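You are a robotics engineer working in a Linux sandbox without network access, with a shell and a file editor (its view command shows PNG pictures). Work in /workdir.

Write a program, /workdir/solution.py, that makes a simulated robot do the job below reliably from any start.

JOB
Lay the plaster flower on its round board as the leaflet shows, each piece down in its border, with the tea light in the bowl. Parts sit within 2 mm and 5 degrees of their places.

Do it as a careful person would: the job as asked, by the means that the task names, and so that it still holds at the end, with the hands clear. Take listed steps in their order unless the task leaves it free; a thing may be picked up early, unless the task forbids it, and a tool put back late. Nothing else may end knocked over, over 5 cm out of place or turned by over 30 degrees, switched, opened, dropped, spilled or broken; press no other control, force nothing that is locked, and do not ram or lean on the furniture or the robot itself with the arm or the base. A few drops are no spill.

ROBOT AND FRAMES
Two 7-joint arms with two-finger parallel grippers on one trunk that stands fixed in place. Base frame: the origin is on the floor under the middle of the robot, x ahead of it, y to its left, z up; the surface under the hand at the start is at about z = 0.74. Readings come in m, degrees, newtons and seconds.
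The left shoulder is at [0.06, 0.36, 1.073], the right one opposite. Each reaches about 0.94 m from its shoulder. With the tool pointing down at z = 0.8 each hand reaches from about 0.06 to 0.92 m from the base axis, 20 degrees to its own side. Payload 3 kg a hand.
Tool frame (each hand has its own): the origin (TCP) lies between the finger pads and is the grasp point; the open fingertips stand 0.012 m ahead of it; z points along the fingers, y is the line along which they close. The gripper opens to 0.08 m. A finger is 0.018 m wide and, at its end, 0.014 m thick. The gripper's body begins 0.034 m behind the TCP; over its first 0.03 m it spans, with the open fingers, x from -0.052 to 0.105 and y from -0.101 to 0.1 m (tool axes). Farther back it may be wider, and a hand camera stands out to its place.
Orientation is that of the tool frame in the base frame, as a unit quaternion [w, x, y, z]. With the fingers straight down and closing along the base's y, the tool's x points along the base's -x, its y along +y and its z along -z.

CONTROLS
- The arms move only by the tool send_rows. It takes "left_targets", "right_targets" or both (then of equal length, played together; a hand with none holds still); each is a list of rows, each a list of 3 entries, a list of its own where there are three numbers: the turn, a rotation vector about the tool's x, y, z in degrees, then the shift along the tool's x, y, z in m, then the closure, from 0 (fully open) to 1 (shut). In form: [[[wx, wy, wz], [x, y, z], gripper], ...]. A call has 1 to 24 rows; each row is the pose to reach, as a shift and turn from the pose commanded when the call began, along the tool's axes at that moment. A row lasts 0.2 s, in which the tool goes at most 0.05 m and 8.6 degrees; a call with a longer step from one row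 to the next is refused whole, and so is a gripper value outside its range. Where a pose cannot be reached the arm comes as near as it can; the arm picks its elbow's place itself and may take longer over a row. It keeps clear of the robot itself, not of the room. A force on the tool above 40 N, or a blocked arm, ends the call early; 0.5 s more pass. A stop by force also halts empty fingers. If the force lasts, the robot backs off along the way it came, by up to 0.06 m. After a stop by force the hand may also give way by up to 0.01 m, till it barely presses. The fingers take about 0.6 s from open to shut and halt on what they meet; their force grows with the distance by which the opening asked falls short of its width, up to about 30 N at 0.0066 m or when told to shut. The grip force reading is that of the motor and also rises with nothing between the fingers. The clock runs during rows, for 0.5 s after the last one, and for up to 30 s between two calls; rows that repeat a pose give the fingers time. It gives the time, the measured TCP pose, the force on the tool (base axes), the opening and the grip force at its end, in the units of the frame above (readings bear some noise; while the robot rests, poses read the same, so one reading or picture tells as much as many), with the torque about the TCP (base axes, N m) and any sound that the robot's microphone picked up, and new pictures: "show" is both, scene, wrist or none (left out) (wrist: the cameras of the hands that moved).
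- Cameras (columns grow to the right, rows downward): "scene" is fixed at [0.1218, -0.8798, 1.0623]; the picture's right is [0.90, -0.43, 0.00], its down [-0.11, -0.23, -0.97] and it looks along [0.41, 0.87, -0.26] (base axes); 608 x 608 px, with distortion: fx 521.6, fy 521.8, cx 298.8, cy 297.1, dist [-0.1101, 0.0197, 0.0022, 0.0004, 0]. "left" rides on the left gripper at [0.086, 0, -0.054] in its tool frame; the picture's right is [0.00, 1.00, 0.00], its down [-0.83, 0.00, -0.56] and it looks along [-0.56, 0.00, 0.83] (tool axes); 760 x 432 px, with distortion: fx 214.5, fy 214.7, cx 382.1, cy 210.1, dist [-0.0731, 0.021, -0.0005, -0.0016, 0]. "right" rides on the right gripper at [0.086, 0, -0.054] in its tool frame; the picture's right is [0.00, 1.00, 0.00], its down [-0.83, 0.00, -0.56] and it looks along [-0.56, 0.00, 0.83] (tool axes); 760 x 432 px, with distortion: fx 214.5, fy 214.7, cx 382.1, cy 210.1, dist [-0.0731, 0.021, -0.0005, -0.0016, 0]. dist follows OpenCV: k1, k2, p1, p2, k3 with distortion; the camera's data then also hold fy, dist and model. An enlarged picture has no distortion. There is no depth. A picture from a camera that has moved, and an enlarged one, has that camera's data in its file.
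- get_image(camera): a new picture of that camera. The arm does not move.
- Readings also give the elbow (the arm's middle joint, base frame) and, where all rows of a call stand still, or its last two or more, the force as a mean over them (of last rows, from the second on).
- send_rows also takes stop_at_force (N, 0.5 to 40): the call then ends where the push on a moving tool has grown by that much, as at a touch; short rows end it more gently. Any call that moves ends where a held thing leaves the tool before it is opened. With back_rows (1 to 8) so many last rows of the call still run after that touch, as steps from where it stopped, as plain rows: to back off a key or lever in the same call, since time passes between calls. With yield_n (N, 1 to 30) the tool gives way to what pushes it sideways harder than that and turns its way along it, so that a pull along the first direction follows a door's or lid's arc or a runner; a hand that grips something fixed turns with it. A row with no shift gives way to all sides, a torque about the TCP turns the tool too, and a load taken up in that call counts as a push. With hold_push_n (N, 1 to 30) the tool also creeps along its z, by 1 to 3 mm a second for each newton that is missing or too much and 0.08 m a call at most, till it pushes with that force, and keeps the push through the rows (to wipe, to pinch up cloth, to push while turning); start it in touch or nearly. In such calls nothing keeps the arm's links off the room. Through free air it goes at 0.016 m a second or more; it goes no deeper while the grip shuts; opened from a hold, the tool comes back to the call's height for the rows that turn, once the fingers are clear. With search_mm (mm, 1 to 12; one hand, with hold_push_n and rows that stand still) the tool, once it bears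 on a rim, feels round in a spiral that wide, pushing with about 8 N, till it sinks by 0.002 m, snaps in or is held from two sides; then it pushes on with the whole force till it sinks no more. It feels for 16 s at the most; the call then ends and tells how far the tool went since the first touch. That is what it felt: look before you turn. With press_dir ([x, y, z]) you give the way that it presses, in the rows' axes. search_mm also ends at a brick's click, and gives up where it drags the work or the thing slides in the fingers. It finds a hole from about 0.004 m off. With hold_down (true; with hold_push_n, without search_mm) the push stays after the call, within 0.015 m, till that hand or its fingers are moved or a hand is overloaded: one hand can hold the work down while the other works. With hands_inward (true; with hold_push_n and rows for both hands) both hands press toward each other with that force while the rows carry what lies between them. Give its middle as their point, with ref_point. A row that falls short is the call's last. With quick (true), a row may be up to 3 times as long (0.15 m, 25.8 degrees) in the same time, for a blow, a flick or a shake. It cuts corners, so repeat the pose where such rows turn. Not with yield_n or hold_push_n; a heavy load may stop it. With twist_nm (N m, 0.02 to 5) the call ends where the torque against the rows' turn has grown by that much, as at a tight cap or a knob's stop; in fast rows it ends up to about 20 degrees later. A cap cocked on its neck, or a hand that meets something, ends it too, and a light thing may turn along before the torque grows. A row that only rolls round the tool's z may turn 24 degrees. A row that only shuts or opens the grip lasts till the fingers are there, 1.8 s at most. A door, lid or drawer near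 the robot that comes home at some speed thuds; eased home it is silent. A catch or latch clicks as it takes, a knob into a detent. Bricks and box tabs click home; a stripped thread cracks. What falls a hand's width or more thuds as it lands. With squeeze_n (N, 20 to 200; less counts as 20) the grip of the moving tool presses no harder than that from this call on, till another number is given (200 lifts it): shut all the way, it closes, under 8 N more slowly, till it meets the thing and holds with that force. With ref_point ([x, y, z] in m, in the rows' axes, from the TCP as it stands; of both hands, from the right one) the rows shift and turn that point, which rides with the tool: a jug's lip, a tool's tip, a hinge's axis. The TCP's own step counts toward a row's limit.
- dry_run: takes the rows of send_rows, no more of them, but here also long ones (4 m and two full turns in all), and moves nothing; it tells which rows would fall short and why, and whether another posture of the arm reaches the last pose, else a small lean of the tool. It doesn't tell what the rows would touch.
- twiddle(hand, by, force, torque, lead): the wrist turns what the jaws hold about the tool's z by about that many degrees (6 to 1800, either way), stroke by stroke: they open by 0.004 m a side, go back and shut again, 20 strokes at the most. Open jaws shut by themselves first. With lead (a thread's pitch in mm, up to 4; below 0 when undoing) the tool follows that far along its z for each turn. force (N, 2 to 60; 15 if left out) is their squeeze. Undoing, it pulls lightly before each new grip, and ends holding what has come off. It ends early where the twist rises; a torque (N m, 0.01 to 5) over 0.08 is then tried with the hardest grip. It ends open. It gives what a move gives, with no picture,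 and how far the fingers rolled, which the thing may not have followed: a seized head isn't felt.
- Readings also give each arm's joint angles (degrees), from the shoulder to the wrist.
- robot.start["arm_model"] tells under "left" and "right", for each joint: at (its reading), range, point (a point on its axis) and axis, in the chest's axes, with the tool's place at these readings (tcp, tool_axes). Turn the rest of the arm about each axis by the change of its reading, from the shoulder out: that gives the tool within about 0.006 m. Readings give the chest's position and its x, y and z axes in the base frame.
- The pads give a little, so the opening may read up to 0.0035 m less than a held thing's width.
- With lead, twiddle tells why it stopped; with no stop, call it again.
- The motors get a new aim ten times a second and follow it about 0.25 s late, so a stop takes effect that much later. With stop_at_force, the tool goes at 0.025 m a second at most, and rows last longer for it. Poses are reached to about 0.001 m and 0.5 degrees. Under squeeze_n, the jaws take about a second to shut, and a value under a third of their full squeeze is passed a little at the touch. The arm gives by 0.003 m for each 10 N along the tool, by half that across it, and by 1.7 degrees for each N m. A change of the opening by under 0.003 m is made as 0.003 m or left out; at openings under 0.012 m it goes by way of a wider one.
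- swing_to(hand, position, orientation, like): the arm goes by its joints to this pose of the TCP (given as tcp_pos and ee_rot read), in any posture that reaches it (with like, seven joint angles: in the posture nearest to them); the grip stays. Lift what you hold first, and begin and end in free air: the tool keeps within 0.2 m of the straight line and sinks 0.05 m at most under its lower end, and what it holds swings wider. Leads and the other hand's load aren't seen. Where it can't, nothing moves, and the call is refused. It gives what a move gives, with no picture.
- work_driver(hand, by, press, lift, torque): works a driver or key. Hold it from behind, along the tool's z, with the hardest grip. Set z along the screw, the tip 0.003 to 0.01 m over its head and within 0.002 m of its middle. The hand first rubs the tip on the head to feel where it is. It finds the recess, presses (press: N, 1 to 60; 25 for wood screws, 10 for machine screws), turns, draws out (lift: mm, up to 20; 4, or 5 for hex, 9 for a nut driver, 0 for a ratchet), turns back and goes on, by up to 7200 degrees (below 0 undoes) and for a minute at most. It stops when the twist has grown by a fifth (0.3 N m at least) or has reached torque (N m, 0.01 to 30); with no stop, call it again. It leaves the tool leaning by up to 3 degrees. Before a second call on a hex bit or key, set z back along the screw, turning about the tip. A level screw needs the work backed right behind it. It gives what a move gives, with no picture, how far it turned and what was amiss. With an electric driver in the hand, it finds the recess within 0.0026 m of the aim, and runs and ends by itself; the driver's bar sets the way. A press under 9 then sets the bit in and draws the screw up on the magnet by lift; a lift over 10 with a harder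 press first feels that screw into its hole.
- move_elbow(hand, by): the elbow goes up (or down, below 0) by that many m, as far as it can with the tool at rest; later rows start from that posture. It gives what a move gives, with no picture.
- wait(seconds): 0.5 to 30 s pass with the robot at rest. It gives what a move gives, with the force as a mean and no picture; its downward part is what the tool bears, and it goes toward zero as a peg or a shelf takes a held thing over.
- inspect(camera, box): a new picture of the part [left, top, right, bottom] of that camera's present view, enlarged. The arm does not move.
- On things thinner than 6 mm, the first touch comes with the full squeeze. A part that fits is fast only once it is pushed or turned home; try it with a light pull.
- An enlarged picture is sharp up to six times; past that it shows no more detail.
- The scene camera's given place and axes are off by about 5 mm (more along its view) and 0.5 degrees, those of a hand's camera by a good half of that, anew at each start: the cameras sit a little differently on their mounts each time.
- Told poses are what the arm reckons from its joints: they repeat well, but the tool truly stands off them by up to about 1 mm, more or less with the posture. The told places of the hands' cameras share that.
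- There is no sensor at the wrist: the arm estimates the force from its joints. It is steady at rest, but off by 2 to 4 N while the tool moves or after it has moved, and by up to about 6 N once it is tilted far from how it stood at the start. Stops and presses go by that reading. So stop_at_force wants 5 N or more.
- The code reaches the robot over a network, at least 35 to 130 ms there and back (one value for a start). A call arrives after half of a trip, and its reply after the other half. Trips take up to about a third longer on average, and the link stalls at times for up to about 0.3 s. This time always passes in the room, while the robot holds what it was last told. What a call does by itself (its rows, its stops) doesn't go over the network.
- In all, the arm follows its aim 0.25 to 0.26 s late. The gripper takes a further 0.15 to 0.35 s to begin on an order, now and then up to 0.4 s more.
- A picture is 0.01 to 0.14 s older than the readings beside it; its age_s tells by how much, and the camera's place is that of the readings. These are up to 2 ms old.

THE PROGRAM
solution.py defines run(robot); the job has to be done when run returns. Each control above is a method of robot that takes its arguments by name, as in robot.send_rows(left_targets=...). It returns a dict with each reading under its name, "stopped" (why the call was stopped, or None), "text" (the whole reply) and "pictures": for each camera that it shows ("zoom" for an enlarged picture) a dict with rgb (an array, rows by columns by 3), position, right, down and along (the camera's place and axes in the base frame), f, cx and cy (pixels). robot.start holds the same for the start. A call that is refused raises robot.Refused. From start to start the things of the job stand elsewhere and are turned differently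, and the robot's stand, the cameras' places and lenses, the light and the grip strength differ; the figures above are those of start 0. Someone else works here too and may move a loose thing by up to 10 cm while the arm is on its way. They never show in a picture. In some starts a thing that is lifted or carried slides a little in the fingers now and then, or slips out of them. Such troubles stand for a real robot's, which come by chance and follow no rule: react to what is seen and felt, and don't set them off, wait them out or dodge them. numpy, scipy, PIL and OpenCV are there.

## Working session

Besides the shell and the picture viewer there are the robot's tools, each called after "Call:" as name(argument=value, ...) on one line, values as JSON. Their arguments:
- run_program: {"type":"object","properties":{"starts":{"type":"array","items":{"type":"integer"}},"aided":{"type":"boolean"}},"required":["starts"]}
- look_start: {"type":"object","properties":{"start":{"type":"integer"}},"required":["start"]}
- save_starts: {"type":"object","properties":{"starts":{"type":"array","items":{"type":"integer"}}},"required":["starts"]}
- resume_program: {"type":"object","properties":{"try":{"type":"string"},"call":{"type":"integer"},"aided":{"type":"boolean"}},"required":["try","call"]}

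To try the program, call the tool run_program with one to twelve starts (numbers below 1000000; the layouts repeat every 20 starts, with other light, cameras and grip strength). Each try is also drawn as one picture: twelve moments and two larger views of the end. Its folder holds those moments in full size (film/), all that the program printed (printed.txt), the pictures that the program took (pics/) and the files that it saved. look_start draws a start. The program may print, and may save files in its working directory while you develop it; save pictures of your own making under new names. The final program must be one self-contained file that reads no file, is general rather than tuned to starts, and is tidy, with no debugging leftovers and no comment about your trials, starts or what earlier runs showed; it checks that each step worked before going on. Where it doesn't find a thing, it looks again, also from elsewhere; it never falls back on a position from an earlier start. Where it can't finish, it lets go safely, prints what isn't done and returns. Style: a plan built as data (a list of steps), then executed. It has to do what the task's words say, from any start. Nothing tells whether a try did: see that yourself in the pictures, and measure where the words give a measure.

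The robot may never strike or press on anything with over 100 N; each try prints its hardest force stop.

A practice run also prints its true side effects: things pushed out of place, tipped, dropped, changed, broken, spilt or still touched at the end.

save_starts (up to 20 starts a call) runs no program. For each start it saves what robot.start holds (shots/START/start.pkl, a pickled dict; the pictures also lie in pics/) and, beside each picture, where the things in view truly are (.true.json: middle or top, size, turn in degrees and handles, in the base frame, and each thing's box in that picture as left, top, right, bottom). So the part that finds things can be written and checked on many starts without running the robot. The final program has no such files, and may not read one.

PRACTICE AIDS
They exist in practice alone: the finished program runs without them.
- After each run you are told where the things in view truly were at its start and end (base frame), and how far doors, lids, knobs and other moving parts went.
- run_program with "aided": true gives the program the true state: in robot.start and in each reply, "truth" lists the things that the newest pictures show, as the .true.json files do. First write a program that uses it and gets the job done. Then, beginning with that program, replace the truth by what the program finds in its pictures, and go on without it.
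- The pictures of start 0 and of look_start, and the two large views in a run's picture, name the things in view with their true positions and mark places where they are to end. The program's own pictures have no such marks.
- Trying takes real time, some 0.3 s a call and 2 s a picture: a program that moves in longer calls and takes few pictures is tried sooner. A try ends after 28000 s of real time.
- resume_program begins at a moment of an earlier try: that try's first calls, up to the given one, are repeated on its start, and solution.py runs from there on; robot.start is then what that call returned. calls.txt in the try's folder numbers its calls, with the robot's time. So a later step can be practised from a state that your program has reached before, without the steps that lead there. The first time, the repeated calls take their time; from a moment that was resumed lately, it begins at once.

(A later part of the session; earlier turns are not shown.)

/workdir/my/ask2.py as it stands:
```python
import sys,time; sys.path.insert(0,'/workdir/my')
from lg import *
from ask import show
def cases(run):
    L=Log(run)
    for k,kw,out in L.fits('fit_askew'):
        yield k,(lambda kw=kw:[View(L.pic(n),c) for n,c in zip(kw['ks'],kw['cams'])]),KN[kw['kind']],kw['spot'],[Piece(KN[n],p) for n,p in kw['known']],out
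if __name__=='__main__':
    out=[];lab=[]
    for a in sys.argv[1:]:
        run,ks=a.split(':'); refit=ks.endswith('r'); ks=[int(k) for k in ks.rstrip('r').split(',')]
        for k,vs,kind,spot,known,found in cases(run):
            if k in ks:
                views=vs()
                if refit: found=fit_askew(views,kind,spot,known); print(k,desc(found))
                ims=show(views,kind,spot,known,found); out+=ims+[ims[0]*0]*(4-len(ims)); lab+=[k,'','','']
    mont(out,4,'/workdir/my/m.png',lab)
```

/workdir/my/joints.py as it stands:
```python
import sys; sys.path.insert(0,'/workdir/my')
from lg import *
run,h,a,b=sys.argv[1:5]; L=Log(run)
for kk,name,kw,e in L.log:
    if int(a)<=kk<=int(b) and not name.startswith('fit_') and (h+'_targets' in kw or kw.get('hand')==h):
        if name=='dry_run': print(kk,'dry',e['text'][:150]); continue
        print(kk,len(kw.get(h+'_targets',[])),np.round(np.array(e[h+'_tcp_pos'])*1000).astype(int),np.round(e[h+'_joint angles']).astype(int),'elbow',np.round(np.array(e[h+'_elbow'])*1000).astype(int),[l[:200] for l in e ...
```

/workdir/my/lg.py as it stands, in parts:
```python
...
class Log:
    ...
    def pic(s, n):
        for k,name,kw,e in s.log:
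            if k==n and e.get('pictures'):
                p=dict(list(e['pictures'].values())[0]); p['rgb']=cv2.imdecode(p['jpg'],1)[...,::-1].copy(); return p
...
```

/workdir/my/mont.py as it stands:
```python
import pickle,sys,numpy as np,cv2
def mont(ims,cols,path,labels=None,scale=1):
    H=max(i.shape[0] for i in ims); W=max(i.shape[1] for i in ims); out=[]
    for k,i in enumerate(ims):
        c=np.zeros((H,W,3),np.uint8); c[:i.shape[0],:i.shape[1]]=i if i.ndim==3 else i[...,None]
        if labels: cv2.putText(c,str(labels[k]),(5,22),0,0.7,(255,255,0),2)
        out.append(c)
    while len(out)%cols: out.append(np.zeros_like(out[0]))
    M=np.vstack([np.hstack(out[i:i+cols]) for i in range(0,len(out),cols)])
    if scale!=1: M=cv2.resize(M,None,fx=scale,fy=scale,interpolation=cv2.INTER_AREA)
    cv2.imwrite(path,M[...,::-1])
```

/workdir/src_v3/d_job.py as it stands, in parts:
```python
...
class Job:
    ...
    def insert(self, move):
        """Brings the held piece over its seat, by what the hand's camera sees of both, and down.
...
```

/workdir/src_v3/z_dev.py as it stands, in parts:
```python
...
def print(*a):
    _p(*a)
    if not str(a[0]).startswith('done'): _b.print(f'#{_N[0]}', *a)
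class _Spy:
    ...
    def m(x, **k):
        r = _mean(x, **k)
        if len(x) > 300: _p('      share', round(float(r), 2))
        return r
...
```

Call:
run_program(starts=[21,24,27,29,31,32])

```text
start 21: the program ran to its end; ended at 874 s after 549 calls; force stops 0; side effects: none; picture: runs/019_start21/film.png
truly, at the start (base frame, m): flower board middle [0.411, -0.052, 0.749], turned -91.0 degrees; pink plaster petal middle [0.413, 0.415, 0.749], turned 104.0 degrees; orange plaster petal middle [0.367, -0.57, 0.749], turned -44.0 degrees; pink plaster petal middle [0.308, 0.312, 0.749], turned -75.0 degrees; orange plaster petal middle [0.596, -0.335, 0.749], turned 43.0 degrees; pink plaster petal middle [0.384, 0.171, 0.749], turned -128.0 degrees; orange plaster petal middle [0.619, -0.426, 0.749], turned 66.0 degrees; green plaster leaf middle [0.356, -0.459, 0.749], turned 158.0 degrees; yellow plaster leaf middle [0.397, 0.284, 0.749], turned -167.0 degrees; green plaster leaf middle [0.343, -0.265, 0.749], turned -16.0 degrees; yellow plaster leaf middle [0.302, 0.208, 0.749], turned -162.0 degrees; green plaster leaf middle [0.507, -0.315, 0.749], turned -63.0 degrees; yellow plaster leaf middle [0.485, 0.231, 0.749], turned -81.0 degrees; lamp bowl middle [0.515, 0.34, 0.751], turned 77.0 degrees; tea light middle [0.428, -0.295, 0.749], turned -104.0 degrees; leaflet middle [0.734, 0.043, 0.873], turned -98.0 degrees
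truly, at the end (base frame, m): flower board middle [0.41, -0.052, 0.749], turned -91.0 degrees; pink plaster petal middle [0.472, -0.018, 0.761], turned 29.0 degrees; orange plaster petal middle [0.47, -0.089, 0.761], turned -31.0 degrees; pink plaster petal middle [0.409, -0.124, 0.761], turned -91.0 degrees; orange plaster petal middle [0.411, 0.019, 0.761], turned 89.0 degrees; pink plaster petal middle [0.35, -0.016, 0.761], turned 149.0 degrees; orange plaster petal middle [0.348, -0.087, 0.761], turned -151.0 degrees; green plaster leaf middle [0.467, 0.043, 0.761], turned -121.0 degrees; yellow plaster leaf middle [0.357, 0.045, 0.761], turned 119.0 degrees; green plaster leaf middle [0.301, -0.05, 0.761], turned -1.0 degrees; yellow plaster leaf middle [0.52, -0.055, 0.761], turned 179.0 degrees; green plaster leaf middle [0.464, -0.149, 0.761], turned -61.0 degrees; yellow plaster leaf middle [0.354, -0.147, 0.761], turned -121.0 degrees; lamp bowl middle [0.41, -0.052, 0.763], turned 23.0 degrees; tea light middle [0.41, -0.052, 0.775], turned -56.0 degrees
#66 DROP lamp bowl at r=114
#67 trouble: forced drop
#100 DROP pink petal at r=123
#101 trouble: forced drop
#120 one pink petal lies askew
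#205 DROP orange petal at r=59
#206 trouble: forced drop
#224 one orange petal lies askew
#245 trouble: the orange petal isn't where it was
#320 DROP green leaf at r=101
#321 trouble: forced drop
#340 one green leaf lies askew
#422 DROP yellow leaf at r=21
#423 trouble: forced drop
#502 DROP tea light at r=125
#503 trouble: forced drop
#549 the flower is laid

start 24: the program ran to its end; ended at 1546 s after 873 calls; force stops 0; side effects: none; picture: runs/019_start24/film.png
truly, at the start (base frame, m): flower board middle [0.427, 0.043, 0.749], turned -91.0 degrees; pink plaster petal middle [0.331, 0.326, 0.749], turned -105.0 degrees; orange plaster petal middle [0.564, -0.277, 0.749], turned 129.0 degrees; pink plaster petal middle [0.455, 0.466, 0.749], turned -2.0 degrees; orange plaster petal middle [0.431, -0.249, 0.749], turned -120.0 degrees; pink plaster petal middle [0.433, 0.255, 0.749], turned 135.0 degrees; orange plaster petal middle [0.573, -0.185, 0.749], turned 74.0 degrees; green plaster leaf middle [0.33, -0.163, 0.749], turned -72.0 degrees; yellow plaster leaf middle [0.288, 0.246, 0.749], turned -11.0 degrees; green plaster leaf middle [0.372, -0.319, 0.749], turned -169.0 degrees; yellow plaster leaf middle [0.418, 0.343, 0.749], turned -29.0 degrees; green plaster leaf middle [0.415, -0.159, 0.749], turned 11.0 degrees; yellow plaster leaf middle [0.564, 0.306, 0.749], turned 1.0 degrees; lamp bowl middle [0.3, 0.494, 0.751], turned 40.0 degrees; tea light middle [0.348, -0.382, 0.749], turned -130.0 degrees; leaflet middle [0.734, 0.021, 0.873], turned -93.0 degrees
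truly, at the end (base frame, m): flower board middle [0.427, 0.043, 0.749], turned -91.0 degrees; pink plaster petal middle [0.426, -0.028, 0.761], turned -91.0 degrees; orange plaster petal middle [0.366, 0.008, 0.761], turned -151.0 degrees; pink plaster petal middle [0.488, 0.077, 0.761], turned 29.0 degrees; orange plaster petal middle [0.487, 0.007, 0.761], turned -31.0 degrees; pink plaster petal middle [0.366, 0.079, 0.761], turned 149.0 degrees; orange plaster petal middle [0.428, 0.114, 0.761], turned 89.0 degrees; green plaster leaf middle [0.481, -0.052, 0.761], turned -60.0 degrees; yellow plaster leaf middle [0.373, 0.139, 0.761], turned -61.0 degrees; green plaster leaf middle [0.483, 0.137, 0.761], turned -121.0 degrees; yellow plaster leaf middle [0.371, -0.051, 0.761], turned -121.0 degrees; green plaster leaf middle [0.317, 0.044, 0.761], turned -1.0 degrees; yellow plaster leaf middle [0.536, 0.042, 0.761], turned -1.0 degrees; lamp bowl middle [0.427, 0.043, 0.763], turned -26.0 degrees; tea light middle [0.427, 0.042, 0.775], turned -57.0 degrees
#65 DROP lamp bowl at r=107
#66 trouble: forced drop
#99 DROP pink petal at r=95
#100 trouble: forced drop
#176 DROP orange petal at r=96
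#177 trouble: forced drop
#274 DROP green leaf at r=114
#275 trouble: forced drop
#306 trouble: the green leaf isn't where it was
#359 DROP yellow leaf at r=129
#360 trouble: forced drop
#378 one yellow leaf lies askew
#402 one yellow leaf lies askew
#426 one yellow leaf lies askew
#511 DROP tea light at r=122
#512 trouble: forced drop
#567 trouble: no tea light is to be seen
#619 trouble: no tea light is to be seen
#672 trouble: no tea light is to be seen
#723 trouble: no tea light is to be seen
#776 trouble: no tea light is to be seen
#819 one tea light lies askew
#873 the flower is laid

start 27: the program ran to its end; ended at 871 s after 548 calls; force stops 0; side effects: none; picture: runs/019_start27/film.png
truly, at the start (base frame, m): flower board middle [0.715, -0.046, 0.749], turned -179.0 degrees; pink plaster petal middle [0.505, 0.133, 0.749], turned 119.0 degrees; orange plaster petal middle [0.514, -0.425, 0.749], turned 103.0 degrees; pink plaster petal middle [0.668, 0.42, 0.749], turned -46.0 degrees; orange plaster petal middle [0.561, -0.247, 0.749], turned -100.0 degrees; pink plaster petal middle [0.592, 0.215, 0.749], turned -2.0 degrees; orange plaster petal middle [0.775, -0.324, 0.749], turned -25.0 degrees; green plaster leaf middle [0.731, -0.246, 0.749], turned -172.0 degrees; yellow plaster leaf middle [0.851, 0.198, 0.749], turned -120.0 degrees; green plaster leaf middle [0.803, -0.396, 0.749], turned 74.0 degrees; yellow plaster leaf middle [0.514, 0.221, 0.749], turned -18.0 degrees; green plaster leaf middle [0.71, -0.461, 0.749], turned 41.0 degrees; yellow plaster leaf middle [0.505, 0.028, 0.749], turned -40.0 degrees; lamp bowl middle [0.674, 0.172, 0.751], turned 175.0 degrees; tea light middle [0.873, -0.554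, 0.749], turned 4.0 degrees
truly, at the end (base frame, m): flower board middle [0.715, -0.046, 0.749], turned -179.0 degrees; pink plaster petal middle [0.75, 0.016, 0.761], turned 61.0 degrees; orange plaster petal middle [0.679, 0.014, 0.761], turned 121.0 degrees; pink plaster petal middle [0.645, -0.047, 0.761], turned -179.0 degrees; orange plaster petal middle [0.681, -0.108, 0.761], turned -119.0 degrees; pink plaster petal middle [0.751, -0.107, 0.761], turned -59.0 degrees; orange plaster petal middle [0.787, -0.045, 0.761], turned 1.0 degrees; green plaster leaf middle [0.714, 0.064, 0.761], turned -89.0 degrees; yellow plaster leaf middle [0.81, 0.01, 0.761], turned -149.0 degrees; green plaster leaf middle [0.621, -0.103, 0.761], turned 31.0 degrees; yellow plaster leaf middle [0.619, 0.007, 0.761], turned -29.0 degrees; green plaster leaf middle [0.811, -0.1, 0.761], turned 152.0 degrees; yellow plaster leaf middle [0.717, -0.156, 0.761], turned -89.0 degrees; lamp bowl middle [0.715, -0.047, 0.763], turned 153.0 degrees; tea light middle [0.715, -0.047, 0.775], turned 48.0 degrees
#64 DROP lamp bowl at r=106
#65 trouble: forced drop
#101 DROP pink petal at r=97
#102 trouble: forced drop
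#178 DROP orange petal at r=107
#179 trouble: forced drop
#253 DROP green leaf at r=106
#254 trouble: forced drop
#272 one green leaf lies askew
#356 DROP yellow leaf at r=129
#357 trouble: forced drop
#375 one yellow leaf lies askew
#399 one yellow leaf lies askew
#500 DROP tea light at r=132
#501 trouble: forced drop
#508 trouble: no hand can get at the tea light
#548 the flower is laid

start 29: the program ran to its end; ended at 1070 s after 659 calls; force stops 1, the hardest at 40 N; side effects: none; picture: runs/019_start29/film.png
truly, at the start (base frame, m): flower board middle [0.431, -0.108, 0.749], turned -86.0 degrees; pink plaster petal middle [0.296, 0.106, 0.749], turned 5.0 degrees; orange plaster petal middle [0.479, -0.336, 0.749], turned -175.0 degrees; pink plaster petal middle [0.259, 0.203, 0.749], turned -67.0 degrees; orange plaster petal middle [0.223, 0.017, 0.749], turned -90.0 degrees; pink plaster petal middle [0.422, 0.111, 0.749], turned 121.0 degrees; orange plaster petal middle [0.421, -0.489, 0.749], turned 81.0 degrees; green plaster leaf middle [0.281, -0.346, 0.749], turned 30.0 degrees; yellow plaster leaf middle [0.417, 0.243, 0.749], turned -19.0 degrees; green plaster leaf middle [0.316, -0.546, 0.749], turned -55.0 degrees; yellow plaster leaf middle [0.339, 0.223, 0.749], turned 121.0 degrees; green plaster leaf middle [0.525, -0.475, 0.749], turned 111.0 degrees; yellow plaster leaf middle [0.581, 0.304, 0.749], turned -110.0 degrees; lamp bowl middle [0.505, 0.172, 0.751], turned -176.0 degrees; tea light middle [0.362, -0.33, 0.749], turned -70.0 degrees; leaflet middle [0.767, -0.235, 0.873], turned -83.0 degrees
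truly, at the end (base frame, m): flower board middle [0.419, -0.123, 0.749], turned -86.0 degrees; pink plaster petal middle [0.477, -0.083, 0.761], turned 34.0 degrees; orange plaster petal middle [0.523, -0.313, 0.749], turned -111.0 degrees; pink plaster petal middle [0.424, -0.194, 0.761], turned -85.0 degrees; orange plaster petal middle [0.36, -0.163, 0.761], turned -146.0 degrees; pink plaster petal middle [0.356, -0.093, 0.761], turned 154.0 degrees; orange plaster petal middle [0.414, -0.052, 0.789], turned 94.0 degrees; green plaster leaf middle [0.281, -0.346, 0.749], turned 30.0 degrees; yellow plaster leaf middle [0.417, 0.243, 0.749], turned -19.0 degrees; green plaster leaf middle [0.316, -0.546, 0.749], turned -55.0 degrees; yellow plaster leaf middle [0.339, 0.223, 0.749], turned 121.0 degrees; green plaster leaf middle [0.525, -0.475, 0.749], turned 111.0 degrees; yellow plaster leaf middle [0.581, 0.304, 0.749], turned -110.0 degrees; lamp bowl middle [0.417, -0.051, 0.769], turned -166.0 degrees; tea light middle [0.362, -0.33, 0.749], turned -70.0 degrees
#69 DROP lamp bowl at r=103
#70 trouble: forced drop
#107 DROP pink petal at r=88
#108 trouble: forced drop
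#186 DROP orange petal at r=80
#187 trouble: forced drop
#205 one orange petal lies askew
#229 one orange petal lies askew
#253 one orange petal lies askew
#277 one orange petal lies askew
#301 one orange petal lies askew
#325 one orange petal lies askew
#349 one orange petal lies askew
#373 one orange petal lies askew
#399 one orange petal lies askew
#414 trouble: the orange petal isn't where it was
#437 trouble: the board isn't where it was
#471 trouble: the right arm was stopped: stopped in row 7 (right hand): the force on the tool passed its limit at 40 N (the readings are from after the stop); the commanded pose is now the measured one
#494 trouble: the left arm fell short
#497 putting it down here: the left arm fell short
#516 trouble: the left arm fell short
#519 putting it down here: the left arm fell short
#538 trouble: the left arm fell short
#541 putting it down here: the left arm fell short
#560 trouble: the left arm fell short
#563 putting it down here: the left arm fell short
#583 trouble: the right arm fell short
#586 putting it down here: the right arm fell short
#605 trouble: the right arm fell short
#628 trouble: the left arm fell short
#631 putting it down here: the left arm fell short
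#651 trouble: the right arm fell short
#654 putting it down here: the right arm fell short
#659 not done: lay the orange petals; lay the green leaves; lay the yellow leaves; put the tea light in the bowl

start 31: the program ran to its end; ended at 515 s after 329 calls; force stops 0; side effects: none; picture: runs/019_start31/film.png
truly, at the start (base frame, m): flower board middle [0.475, 0.1, 0.749], turned -90.0 degrees; pink plaster petal middle [0.443, 0.356, 0.749], turned -58.0 degrees; orange plaster petal middle [0.687, -0.097, 0.749], turned -148.0 degrees; pink plaster petal middle [0.584, 0.375, 0.749], turned 154.0 degrees; orange plaster petal middle [0.382, -0.122, 0.749], turned 94.0 degrees; pink plaster petal middle [0.587, 0.305, 0.749], turned 175.0 degrees; orange plaster petal middle [0.433, -0.343, 0.749], turned -38.0 degrees; green plaster leaf middle [0.458, -0.147, 0.749], turned 174.0 degrees; yellow plaster leaf middle [0.373, 0.314, 0.749], turned 76.0 degrees; green plaster leaf middle [0.374, -0.241, 0.749], turned 109.0 degrees; yellow plaster leaf middle [0.575, 0.497, 0.749], turned 72.0 degrees; green plaster leaf middle [0.679, -0.215, 0.749], turned -157.0 degrees; yellow plaster leaf middle [0.663, 0.383, 0.749], turned -85.0 degrees; lamp bowl middle [0.547, 0.579, 0.751], turned -121.0 degrees; tea light middle [0.601, -0.112, 0.749], turned -11.0 degrees; leaflet middle [0.816, 0.19, 0.873], turned -94.0 degrees
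truly, at the end (base frame, m): flower board middle [0.475, 0.1, 0.749], turned -90.0 degrees; pink plaster petal middle [0.475, 0.03, 0.761], turned -90.0 degrees; orange plaster petal middle [0.687, -0.097, 0.749], turned -148.0 degrees; pink plaster petal middle [0.536, 0.135, 0.761], turned 30.0 degrees; orange plaster petal middle [0.456, 0.148, 0.766], turned 144.0 degrees; pink plaster petal middle [0.414, 0.136, 0.761], turned 150.0 degrees; orange plaster petal middle [0.433, -0.343, 0.749], turned -38.0 degrees; green plaster leaf middle [0.458, -0.147, 0.749], turned 174.0 degrees; yellow plaster leaf middle [0.373, 0.314, 0.749], turned 76.0 degrees; green plaster leaf middle [0.374, -0.241, 0.749], turned 109.0 degrees; yellow plaster leaf middle [0.575, 0.497, 0.749], turned 72.0 degrees; green plaster leaf middle [0.679, -0.215, 0.749], turned -157.0 degrees; yellow plaster leaf middle [0.663, 0.383, 0.749], turned -85.0 degrees; lamp bowl middle [0.475, 0.099, 0.763], turned -147.0 degrees; tea light middle [0.601, -0.112, 0.749], turned -11.0 degrees
#61 trouble: the left arm was stopped: stopped in row 6 (left hand): the held thing left the tool; the commanded pose is now the measured one
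#75 DROP lamp bowl at r=102
#76 trouble: forced drop
#110 DROP pink petal at r=31
#111 trouble: forced drop
#129 one pink petal lies askew
#214 DROP orange petal at r=27
#215 trouble: forced drop
#233 one orange petal lies askew
#233 trouble: no hand can get at the orange petal
#248 one orange petal lies askew
#248 trouble: no hand can get at the orange petal
#265 one orange petal lies askew
#265 trouble: no hand can get at the orange petal
#280 one orange petal lies askew
#280 trouble: no hand can get at the orange petal
#295 one orange petal lies askew
#297 trouble: no hand can get at the orange petal
#312 one orange petal lies askew
#312 trouble: no hand can get at the orange petal
#327 one orange petal lies askew
#327 trouble: no hand can get at the orange petal
#329 not done: lay the orange petals; lay the green leaves; lay the yellow leaves; put the tea light in the bowl

start 32: the program ran to its end; ended at 522 s after 325 calls; force stops 0; side effects: none; picture: runs/019_start32/film.png
truly, at the start (base frame, m): flower board middle [0.503, -0.156, 0.749], turned -89.0 degrees; pink plaster petal middle [0.481, 0.238, 0.749], turned 166.0 degrees; orange plaster petal middle [0.576, -0.373, 0.749], turned -145.0 degrees; pink plaster petal middle [0.61, 0.108, 0.749], turned -179.0 degrees; orange plaster petal middle [0.356, -0.372, 0.749], turned -11.0 degrees; pink plaster petal middle [0.518, 0.083, 0.749], turned -142.0 degrees; orange plaster petal middle [0.721, -0.467, 0.749], turned -83.0 degrees; green plaster leaf middle [0.474, -0.382, 0.749], turned 179.0 degrees; yellow plaster leaf middle [0.587, 0.263, 0.749], turned -76.0 degrees; green plaster leaf middle [0.713, -0.342, 0.749], turned -38.0 degrees; yellow plaster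 leaf middle [0.587, 0.18, 0.749], turned 18.0 degrees; green plaster leaf middle [0.626, -0.463, 0.749], turned 145.0 degrees; yellow plaster leaf middle [0.716, 0.118, 0.749], turned 79.0 degrees; lamp bowl middle [0.395, 0.09, 0.751], turned 16.0 degrees; tea light middle [0.466, -0.46, 0.749], turned 157.0 degrees; leaflet middle [0.875, -0.168, 0.873], turned -84.0 degrees
truly, at the end (base frame, m): flower board middle [0.503, -0.156, 0.749], turned -89.0 degrees; pink plaster petal middle [0.564, -0.12, 0.761], turned 32.0 degrees; orange plaster petal middle [0.472, -0.209, 0.766], turned -125.0 degrees; pink plaster petal middle [0.442, -0.122, 0.761], turned 151.0 degrees; orange plaster petal middle [0.356, -0.372, 0.749], turned -11.0 degrees; pink plaster petal middle [0.505, -0.227, 0.761], turned -89.0 degrees; orange plaster petal middle [0.721, -0.467, 0.749], turned -83.0 degrees; green plaster leaf middle [0.474, -0.382, 0.749], turned 179.0 degrees; yellow plaster leaf middle [0.587, 0.263, 0.749], turned -76.0 degrees; green plaster leaf middle [0.713, -0.342, 0.749], turned -38.0 degrees; yellow plaster leaf middle [0.587, 0.18, 0.749], turned 18.0 degrees; green plaster leaf middle [0.626, -0.463, 0.749], turned 145.0 degrees; yellow plaster leaf middle [0.716, 0.118, 0.749], turned 79.0 degrees; lamp bowl middle [0.503, -0.156, 0.763], turned -7.0 degrees; tea light middle [0.466, -0.46, 0.749], turned 157.0 degrees
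#67 DROP lamp bowl at r=107
#68 trouble: forced drop
#102 DROP pink petal at r=85
#103 trouble: forced drop
#122 one pink petal lies askew
#210 DROP orange petal at r=75
#211 trouble: forced drop
#231 one orange petal lies askew
#231 trouble: no hand can get at the orange petal
#246 one orange petal lies askew
#246 trouble: no hand can get at the orange petal
#261 one orange petal lies askew
#261 trouble: no hand can get at the orange petal
#276 one orange petal lies askew
#278 trouble: no hand can get at the orange petal
#293 one orange petal lies askew
#293 trouble: no hand can get at the orange petal
#308 one orange petal lies askew
#308 trouble: no hand can get at the orange petal
#323 one orange petal lies askew
#323 trouble: no hand can get at the orange petal
#325 not done: lay the orange petals; lay the green leaves; lay the yellow leaves; put the tea light in the bowl
```

```bash
cd /workdir; awk '/DROP orange/,/#498/' runs/019_start29/dev.txt | grep -E "ASKEW|choose|trouble|STOPPED|see_board|lower" | sed -E 's/ t=[0-9.]+//; s/ +/ /g; s/force .*joints/j/' | cut -c1-250 | awk 'NR<=9 || NR>30' | head -44
```

```text
trouble: forced drop
 #205 ASKEW orange petal 4 spot [ 413.5 -159. ] [ 409.6 -167.69 762.2 ] yaw -126.67 tilt 33.33
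 #206 choose: right orange petal cost 6.78 RELAY from [ 409.6 -167.69 762.2 ] yaw -126.67 tilt 33.33 to [ 445.8 -320.67 746.7 ] yaw -153.23 tilt 16.90 w 62.5 hand [ 407.71 -159.45 773.54] yaw 116.49 tilt 12.00 -> [ 447.64 -317.68 760.4 ] yaw 92.75 ti
 #208 lower: left -0.54 mm j [16.9, 18.9, 9.7, 148.7, -51.8, 19.5, -40.7]
 #212 lower: left 0.04 mm j [-29.1, 23.4, 29.5, 154.9, 7.2, 5.0, -101.7]
 #229 ASKEW orange petal 4 spot [ 454. -286.5] [ 456.97 -291.78 758.55] yaw -86.65 tilt 89.68
 #230 choose: right orange petal cost 10.62 RELAY from [ 456.97 -291.78 758.55] yaw -86.65 tilt 89.68 to [ 461.11 -379.65 759.19] yaw -99.20 tilt 89.68 w 18.3 hand [ 447.89 -291.58 762.67] yaw 93.38 tilt 0.00 -> [ 452.3 -377.5 763.3] yaw 80.82 tilt 0
 #232 lower: left 0.33 mm j [-22.4, 22.7, 22.2, 151.0, -47.6, 11.3, -48.1]
 #236 STOPPED stopped in row 13 (right hand): the force on the tool changed by as much as was asked; the commanded pose now lies on the row's line, as far along as the tool got
 #373 ASKEW orange petal 4 spot [ 545.5 -340.5] [ 548.86 -341.76 758.05] yaw -94.94 tilt 89.74
 #376 choose: right orange petal cost 10.61 RELAY from [ 548.86 -341.76 758.05] yaw -94.94 tilt 89.74 to [ 493.18 -407.84 758.94] yaw -103.36 tilt 89.74 w 18.3 hand [ 539.9 -340.29 761.82] yaw 84.95 tilt 0.00 -> [ 484.53 -405.08 762.71] yaw 76.54 til
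 #378 lower: left 0.08 mm j [-10.7, 27.1, 10.2, 138.5, -16.4, 15.2, -70.7]
 #382 lower: left 0.79 mm j [-15.8, 22.4, 6.6, 148.1, -15.6, 10.0, -71.0]
 #399 ASKEW orange petal 4 spot [ 490. -409.5] [ 492.56 -413.7 757.74] yaw -103.10 tilt 89.74
 #400 choose: right orange petal cost 7.01 RELAY from [ 492.56 -413.7 757.74] yaw -103.10 tilt 89.74 to [ 511.74 -316.88 753.1 ] yaw -89.13 tilt 42.95 w 64.5 hand [ 484.2 -406.34 760.3 ] yaw -28.14 tilt 12.00 -> [ 507.46 -313.02 762.96] yaw -15.92 ti
 #402 lower: left 0.20 mm j [8.9, 24.8, -9.1, 153.3, 14.8, -8.4, 14.5]
 #406 lower: left 0.16 mm j [11.0, 35.5, -8.9, 117.7, 18.1, 64.2, 4.7]
 #412 choose: right orange petal cost 0.25 direct from [222.89 10.37 740. ] yaw -89.94 tilt 0.00 to [ 368.68 -151.3 752. ] yaw -145.55 tilt 0.00 w 38.0 hand [222.89 8.37 760. ] yaw 90.06 tilt 0.00 -> [ 367.03 -152.43 772. ] yaw 34.45 tilt 0.00
trouble: the orange petal isn't where it was
 #419 choose: right orange petal cost 0.28 direct from [230.22 -45.73 740. ] yaw -88.68 tilt 0.00 to [ 368.68 -151.3 752. ] yaw -145.55 tilt 0.00 w 38.0 hand [230.26 -47.73 760. ] yaw 91.32 tilt 0.00 -> [ 367.03 -152.43 772. ] yaw 34.45 tilt 0.00
 #423 lower: left -0.60 mm j [54.7, 18.1, 2.2, 160.0, -18.0, 2.2, -16.6]
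 #428 see_board: None
 #431 STOPPED stopped in row 13 (right hand): the force on the tool changed by as much as was asked; the commanded pose now lies on the row's line, as far along as the tool got
 #431 lower: left 0.14 mm j [57.8, 22.9, 4.9, 148.2, -9.8, 9.0, 6.9]
trouble: the board isn't where it was
 #441 choose: right orange petal cost 0.13 direct from [241.83 29.57 740. ] yaw -115.59 tilt 0.00 to [ 356.4 -166.46 752. ] yaw -145.56 tilt 0.00 w 38.0 hand [240.96 27.77 760. ] yaw 64.41 tilt 0.00 -> [ 354.75 -167.59 772. ] yaw 34.44 tilt 0.00
 #445 lower: left -0.10 mm j [57.1, 22.7, 5.4, 148.1, -11.2, 9.4, 8.7]
 #449 see_board: [ 418.91 -123.42 751.83] yaw 4.50 tilt 0.03 n=30
 #452 see_board: [ 419.23 -123.42 752.22] yaw 4.34 tilt 0.17 n=28
 #455 lower: left -0.35 mm j [33.4, 14.6, 0.1, 162.1, 1.7, 3.6, -2.0]
 #458 see_board: [ 418.92 -123.19 752.15] yaw 4.44 tilt 0.20 n=27
 #461 choose: right orange petal cost 0.53 direct from [ 421.4 -483.76 740. ] yaw 81.41 tilt 0.00 to [413.04 -47.42 752. ] yaw 94.44 tilt 0.00 w 38.0 hand [ 421.7 -481.78 760. ] yaw 81.41 tilt 0.00 -> [412.88 -45.43 772. ] yaw 94.44 tilt 0.00
 #465 lower: left -0.40 mm j [-17.2, 19.5, -0.4, 156.1, 5.3, 4.6, -104.2]
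 #469 see_board: [ 419.2 -123.42 751.7 ] yaw 4.34 tilt 0.05 n=18
 #471 STOPPED stopped in row 7 (right hand): the force on the tool passed its limit at 40 N (the readings are from after the stop); the commanded pose is now the measured one
trouble: the right arm was stopped: stopped in row 7 (right hand): the force on the tool passed its limit at 40 N (the readings are from after the stop); the commanded pose is now the measured one
 #475 lower: left 0.12 mm j [41.4, 35.2, 9.7, 121.9, -13.8, 23.9, -43.8]
 #483 choose: left orange petal cost 0.02 direct from [403.9 83.06 740. ] yaw 104.63 tilt 0.00 to [413.45 -47.64 752. ] yaw 94.34 tilt 0.00 w 38.0 hand [403.4 84.99 760. ] yaw -75.37 tilt 0.00 -> [413.3 -45.64 772. ] yaw -85.66 tilt 0.00
 #487 lower: left 0.70 mm j [53.5, 24.1, -10.4, 145.3, 23.0, 11.8, -53.9]
 #491 see_board: [ 419.43 -123.36 751.96] yaw 4.56 tilt 0.06 n=29
trouble: the left arm fell short
 #498 STOPPED stopped in row 2 (left hand): the force on the tool changed by as much as was asked; the commanded pose now lies on the row's line, as far along as the tool got
```

```bash
cd /workdir && python3 my/ask2.py 019_start29:205,229 019_start31:233 019_start32:231
```

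```text
(no output)
```

View /workdir/my/m.png

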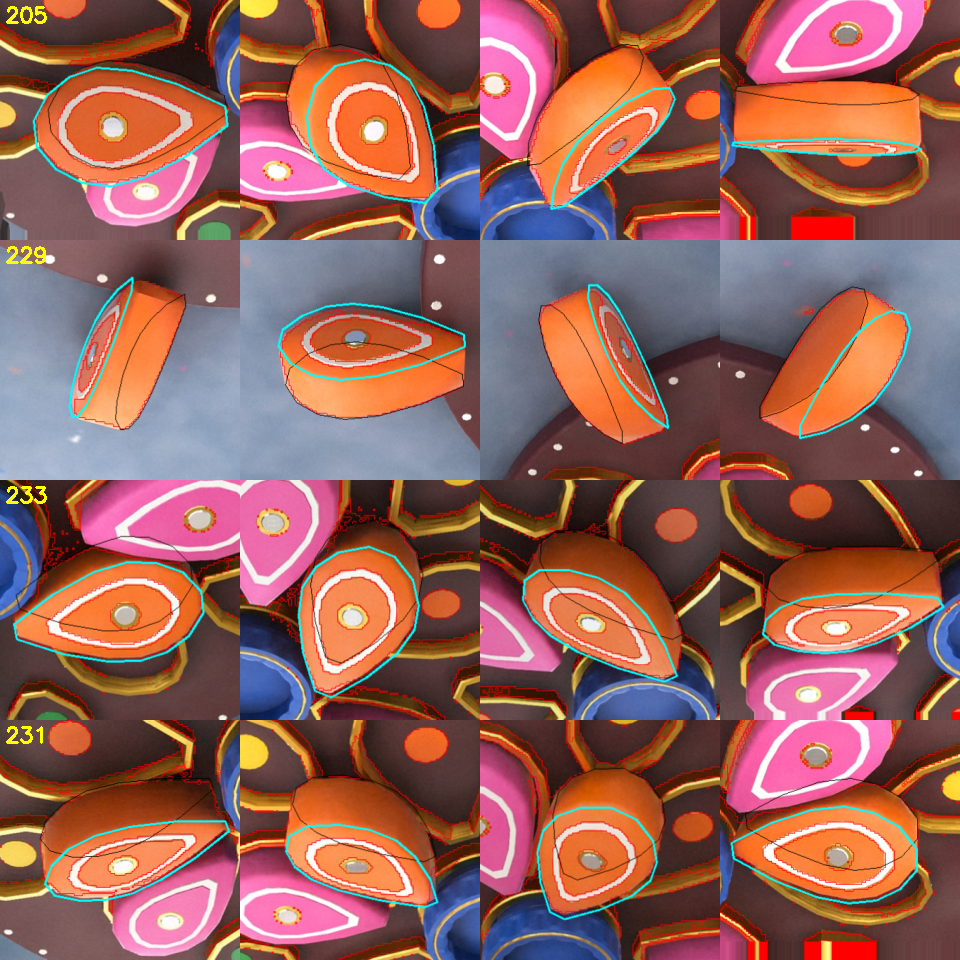

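```bash
cd /workdir && python3 my/joints.py 019_start29 right 406 433 | cut -c1-170; awk '/#406/,/#438/' runs/019_start29/dev.txt | grep -E "heard|see_board|unwind|look_for" | cut -c1-120; cat > /tmp/f.py <<'EOF'
import sys; sys.path.insert(0,'/workdir/my')
from lg import *
L=Log(sys.argv[1]); ims=[];lab=[]
for k,n,kw,e in L.log:
    if int(sys.argv[2])<=k<=int(sys.argv[3]) and n=='get_image':
        ims.append(cv2.resize(L.pic(k)['rgb'],(570,324),interpolation=cv2.INTER_AREA)); lab.append(k)
print(lab); mont(ims[:6],3,'/workdir/my/m.png',lab[:6])
EOF
python3 /tmp/f.py 019_start29 380 440
```

```text
406 13 [ 508 -313  762] [ 11  36  -9 118  18  64   5] elbow [ 308 -325 1283] []
407 3 [ 508 -313  762] [ 11  36  -9 118  18  64   5] elbow [ 308 -325 1283] []
408 8 [ 507 -313  812] [ 11  29 -10 119  16  69   6] elbow [ 282 -330 1310] []
409 10 [ 478 -316  980] [ 16 -14 -10 149  -4  46   3] elbow [  64 -374 1399] []
412 dry every row is in reach
413 16 [223   7 803] [ 51  12  12 154 -12  14 -15] elbow [ 138 -235 1364] []
415 6 [224   7 805] [ 51  12  13 155 -12  14 -15] elbow [ 137 -237 1366] []
416 9 [210 -18 980] [ 50 -24  18 157  10  46  -8] elbow [   4 -387 1394] []
419 dry every row is in reach
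420 9 [230 -48 806] [ 46   7  13 163  -9  10 -23] elbow [ 129 -261 1376] []
422 6 [232 -48 776] [ 51  14   6 161 -16   5 -18] elbow [ 152 -232 1359] []
423 7 [231 -48 759] [ 55  18   2 160 -18   2 -17] elbow [ 159 -214 1348] []
424 3 [230 -48 759] [ 55  18   2 160 -18   2 -17] elbow [ 159 -214 1348] []
425 8 [230 -49 805] [ 45   7  14 163 -10  10 -23] elbow [ 131 -262 1376] []
426 12 [ 366 -153  806] [ 36   8  -2 161  -1  11   1] elbow [ 165 -287 1374] []
429 3 [ 366 -153  806] [ 36   8  -2 161  -1  11   1] elbow [ 165 -287 1374] []
430 12 [241  28 806] [ 52  14  11 150  -8  16   6] elbow [ 143 -227 1360] []
431 13 [241  28 759] [ 58  23   5 148 -10   9   7] elbow [ 160 -188 1332] []
432 3 [241  28 759] [ 58  23   5 148 -10   9   7] elbow [ 160 -188 1332] []
433 8 [241  28 810] [ 54  13   9 150  -6  16   4] elbow [ 138 -228 1361] []
   #411 t=687.0 look_for: orange petal [ 521.7  -317.89  738.95] yaw -111.06 tilt 0.44
   #414 t=691.5 look_for: orange petal None
   #418 t=695.7 look_for: orange petal [230.46 -45.64 739.05] yaw -88.68 tilt 0.35
   #421 t=698.8 look_for: orange petal [230.64 -45.9  739.86] yaw -88.56 tilt 0.03
   #428 t=709.3 see_board: None
   #440 t=728.6 look_for: orange petal [241.89  29.73 739.52] yaw -115.59 tilt 0.12
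   #443 t=731.8 look_for: orange petal [242.15  29.39 739.79] yaw -115.59 tilt 0.03
   #449 t=742.6 see_board: [ 418.91 -123.42  751.83] yaw 4.50 tilt 0.03 n=30
   #450 t=742.6 look_for: orange petal [ 356.7  -165.75  784.92] yaw -145.03 tilt 0.16
   #452 t=745.0 see_board: [ 419.23 -123.42  752.22] yaw 4.34 tilt 0.17 n=28
   #453 t=745.0 look_for: orange petal [ 356.58 -166.12  761.3 ] yaw -145.66 tilt 0.53
   #458 t=752.4 see_board: [ 418.92 -123.19  752.15] yaw 4.44 tilt 0.20 n=27
   #459 t=752.4 look_for: orange petal [ 356.05 -166.25  751.73] yaw -145.59 tilt 0.24
   #463 t=757.7 look_for: orange petal [ 421.71 -483.94  739.73] yaw 81.54 tilt 0.26
   #469 t=770.5 see_board: [ 419.2  -123.42  751.7 ] yaw 4.34 tilt 0.05 n=18
   #470 t=770.5 look_for: orange petal [412.27 -47.47 784.99] yaw 94.08 tilt 0.38
   #481 t=790.0 look_for: orange petal [404.23  83.35 739.22] yaw 104.63 tilt 0.42
   #485 t=800.0 look_for: orange petal [403.97  82.67 740.08] yaw 104.85 tilt 0.09
   #491 t=810.0 see_board: [ 419.43 -123.36  751.96] yaw 4.56 tilt 0.06 n=29
   #492 t=810.0 look_for: orange petal [413.77 -47.78 785.4 ] yaw 95.17 tilt 0.67
   #504 t=828.2 look_for: orange petal [415.33 -49.04 779.7 ] yaw 95.71 tilt 0.28
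   #507 t=831.3 look_for: orange petal [414.66 -48.53 779.96] yaw 95.57 tilt 0.23
   #513 t=841.0 see_board: [ 419.36 -123.44  751.98] yaw 4.61 tilt 0.07 n=29
   #514 t=841.0 look_for: orange petal [413.77 -48.21 784.32] yaw 94.86 tilt 0.44
   #526 t=859.1 look_for: orange petal [414.22 -48.66 779.87] yaw 94.83 tilt 0.38
   #529 t=862.1 look_for: orange petal [413.99 -48.83 779.73] yaw 94.83 tilt 0.07
   #535 t=871.3 see_board: [ 419.35 -123.3   751.99] yaw 4.55 tilt 0.01 n=29
   #536 t=871.3 look_for: orange petal [413.32 -48.16 784.77] yaw 94.89 tilt 0.43
   #548 t=889.4 look_for: orange petal [414.23 -49.15 779.99] yaw 94.78 tilt 0.36
   #551 t=892.4 look_for: orange petal [414.16 -48.74 779.85] yaw 94.68 tilt 0.10
   #557 t=901.9 see_board: [ 419.51 -123.25  752.17] yaw 4.53 tilt 0.04 n=29
   #558 t=901.9 look_for: orange petal [413.21 -48.07 785.13] yaw 94.56 tilt 0.03
   #570 t=919.6 look_for: orange petal [414.41 -48.78 779.99] yaw 94.37 tilt 0.41
   #574 t=929.8 look_for: orange petal [414.59 -48.67 779.72] yaw 94.13 tilt 0.15
   #580 t=939.0 see_board: [ 419.34 -123.15  751.55] yaw 4.37 tilt 0.11 n=18
   #581 t=939.0 look_for: orange petal [413.92 -46.52 784.96] yaw 94.37 tilt 0.96
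   #593 t=957.5 look_for: orange petal [414.84 -45.75 779.51] yaw 94.22 tilt 0.21
   #596 t=961.2 look_for: orange petal [414.66 -45.63 779.54] yaw 94.37 tilt 0.13
   #602 t=970.4 see_board: [ 419.43 -123.42  751.71] yaw 4.39 tilt 0.02 n=18
   #603 t=970.4 look_for: orange petal [414.14 -47.55 784.85] yaw 93.90 tilt 0.65
   #615 t=992.0 look_for: orange petal [405.62  80.51 739.39] yaw 103.60 tilt 0.33
   #619 t=1002.0 look_for: orange petal [405.52  80.22 739.88] yaw 103.83 tilt 0.12
   #625 t=1012.3 see_board: [ 419.4  -123.47  752.39] yaw 4.54 tilt 0.08 n=30
   #626 t=1012.3 look_for: orange petal [412.79 -48.32 785.89] yaw 93.96 tilt 0.52
   #638 t=1030.5 look_for: orange petal [414.77 -47.56 779.96] yaw 94.17 tilt 0.33
   #642 t=1040.5 look_for: orange petal [414.63 -47.49 779.91] yaw 93.80 tilt 0.05
   #648 t=1050.2 see_board: [ 419.32 -123.5   751.77] yaw 4.35 tilt 0.01 n=18
   #649 t=1050.2 look_for: orange petal [413.48 -46.69 784.32] yaw 94.21 tilt 0.34
[386, 410, 417, 428, 436, 439]
```

View /workdir/my/m.png

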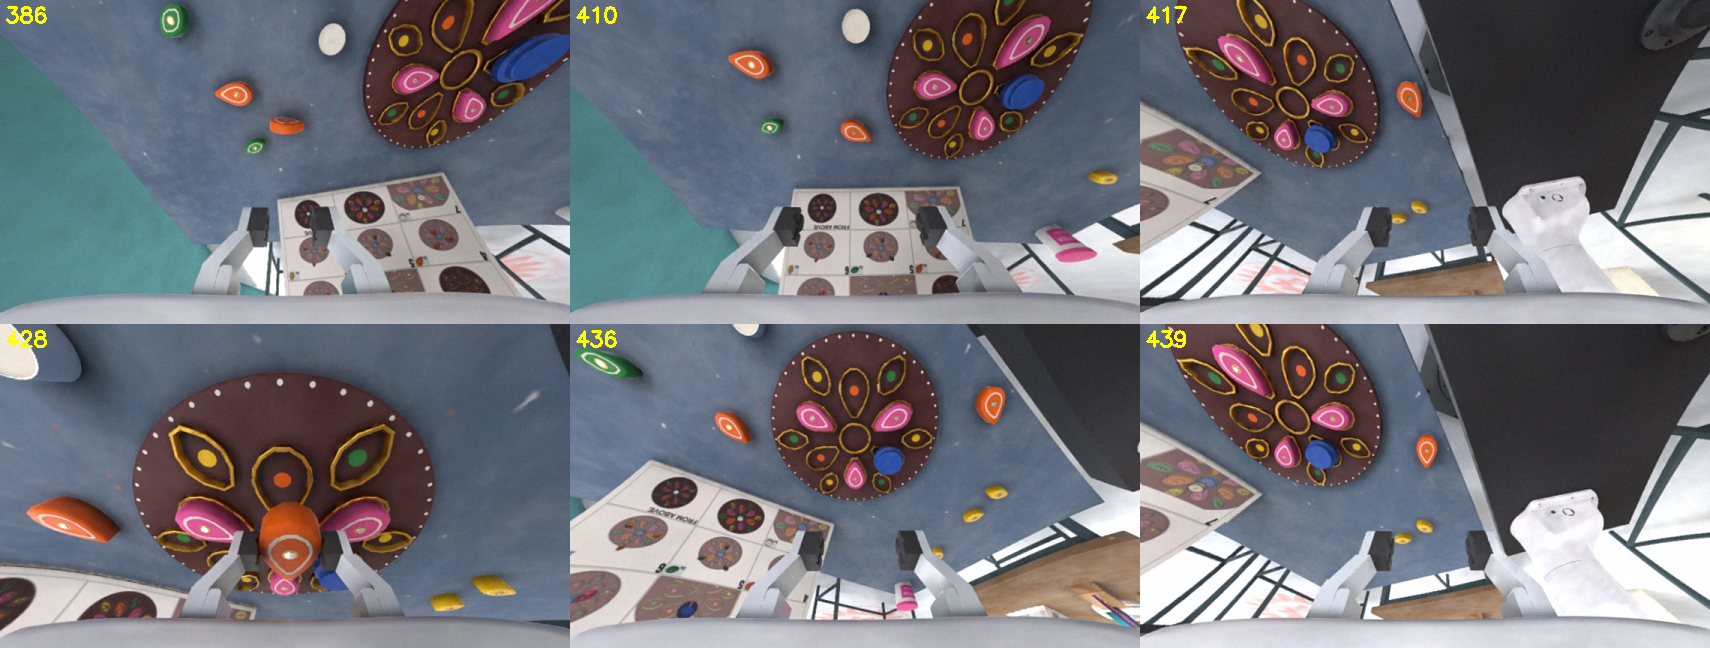

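```bash
cd /workdir && awk '/#205/,/#217/' runs/019_start29/dev.txt | sed -E 's/ +/ /g' | cut -c1-280; python3 my/joints.py 019_start29 right 206 216 | cut -c1-120; python3 - <<'EOF'
import sys; sys.path.insert(0,'/workdir/my')
from lg import *
L=Log('019_start29'); ims=[];lab=[]
for k,n,kw,e in L.log:
    if 186<=k<=220 and n=='get_image':
        ims.append(cv2.resize(L.pic(k)['rgb'],(570,324),interpolation=cv2.INTER_AREA)); lab.append(k)
    if 206<=k<=214 and n=='send_rows': print(k,e['right_ft_force'],e['right_opening'],e['right_gripper_force'])
print(lab); mont(ims[:3],3,'/workdir/my/m.png',lab[:3])
EOF
```

```text
 #205 ASKEW orange petal 4 spot [ 413.5 -159. ] [ 409.6 -167.69 762.2 ] yaw -126.67 tilt 33.33
one orange petal lies askew
 #206 t=304.5 choose: right orange petal cost 6.78 RELAY from [ 409.6 -167.69 762.2 ] yaw -126.67 tilt 33.33 to [ 445.8 -320.67 746.7 ] yaw -153.23 tilt 16.90 w 62.5 hand [ 407.71 -159.45 773.54] yaw 116.49 tilt 12.00 -> [ 447.64 -317.68 760.4 ] yaw 92.75 tilt 12.00
 #208 t=313.9 lower: left -0.54 mm force [-0.9, -0.9, -1.8] joints [16.9, 18.9, 9.7, 148.7, -51.8, 19.5, -40.7]
 #209 t=316.1 shut_on: -> 18.0 force 35.4
 #212 t=323.8 lower: left 0.04 mm force [1.6, -0.1, -0.1] joints [-29.1, 23.4, 29.5, 154.9, 7.2, 5.0, -101.7]
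 #213 t=325.5 open_to: 71.5 -> 71.7 force 0.0
 #217 t=331.4 look_for: orange petal None
206 dry every row is in reach
207 9 [ 407 -160  807] [ 14  12  14 152 -42  22 -48] elbow [ 195 -305 1365] []
208 13 [ 408 -159  773] [ 17  19  10 149 -52  20 -41] elbow [ 228 -295 1346] []
209 3 [ 408 -158  774] [ 17  19  10 149 -52  19 -40] elbow [ 227 -295 1346] []
210 7 [ 408 -161  806] [ 14  12  14 151 -42  23 -49] elbow [ 197 -306 1365] []
211 10 [ 448 -318  806] [ -38   14   40  157   14   13 -105] elbow [ 200 -402 1365] []
212 13 [ 447 -317  760] [ -29   23   30  155    7    5 -102] elbow [ 247 -418 1334] []
213 3 [ 448 -318  760] [ -29   23   29  155    7    5 -102] elbow [ 247 -418 1334] []
214 8 [ 448 -318  809] [ -40   13   42  157   14   13 -105] elbow [ 197 -401 1367] []
215 16 [ 418 -321  980] [-42 -38  50 157  36  55 -27] elbow [ -10 -211 1355] []
207 [-1.0, -1.7, -1.4] 0.0742 0.1
208 [-0.9, -0.9, -1.8] 0.0742 0.1
209 [0.4, 1.8, 0.1] 0.018 35.4
210 [-1.2, 0.2, -3.1] 0.018 34.8
211 [1.7, -0.1, -1.0] 0.018 35.1
212 [1.6, -0.1, -0.1] 0.018 34.4
213 [2.0, -0.4, 0.6] 0.0717 0.0
214 [0.8, -0.1, -0.3] 0.0717 0.1
[192, 216]
```

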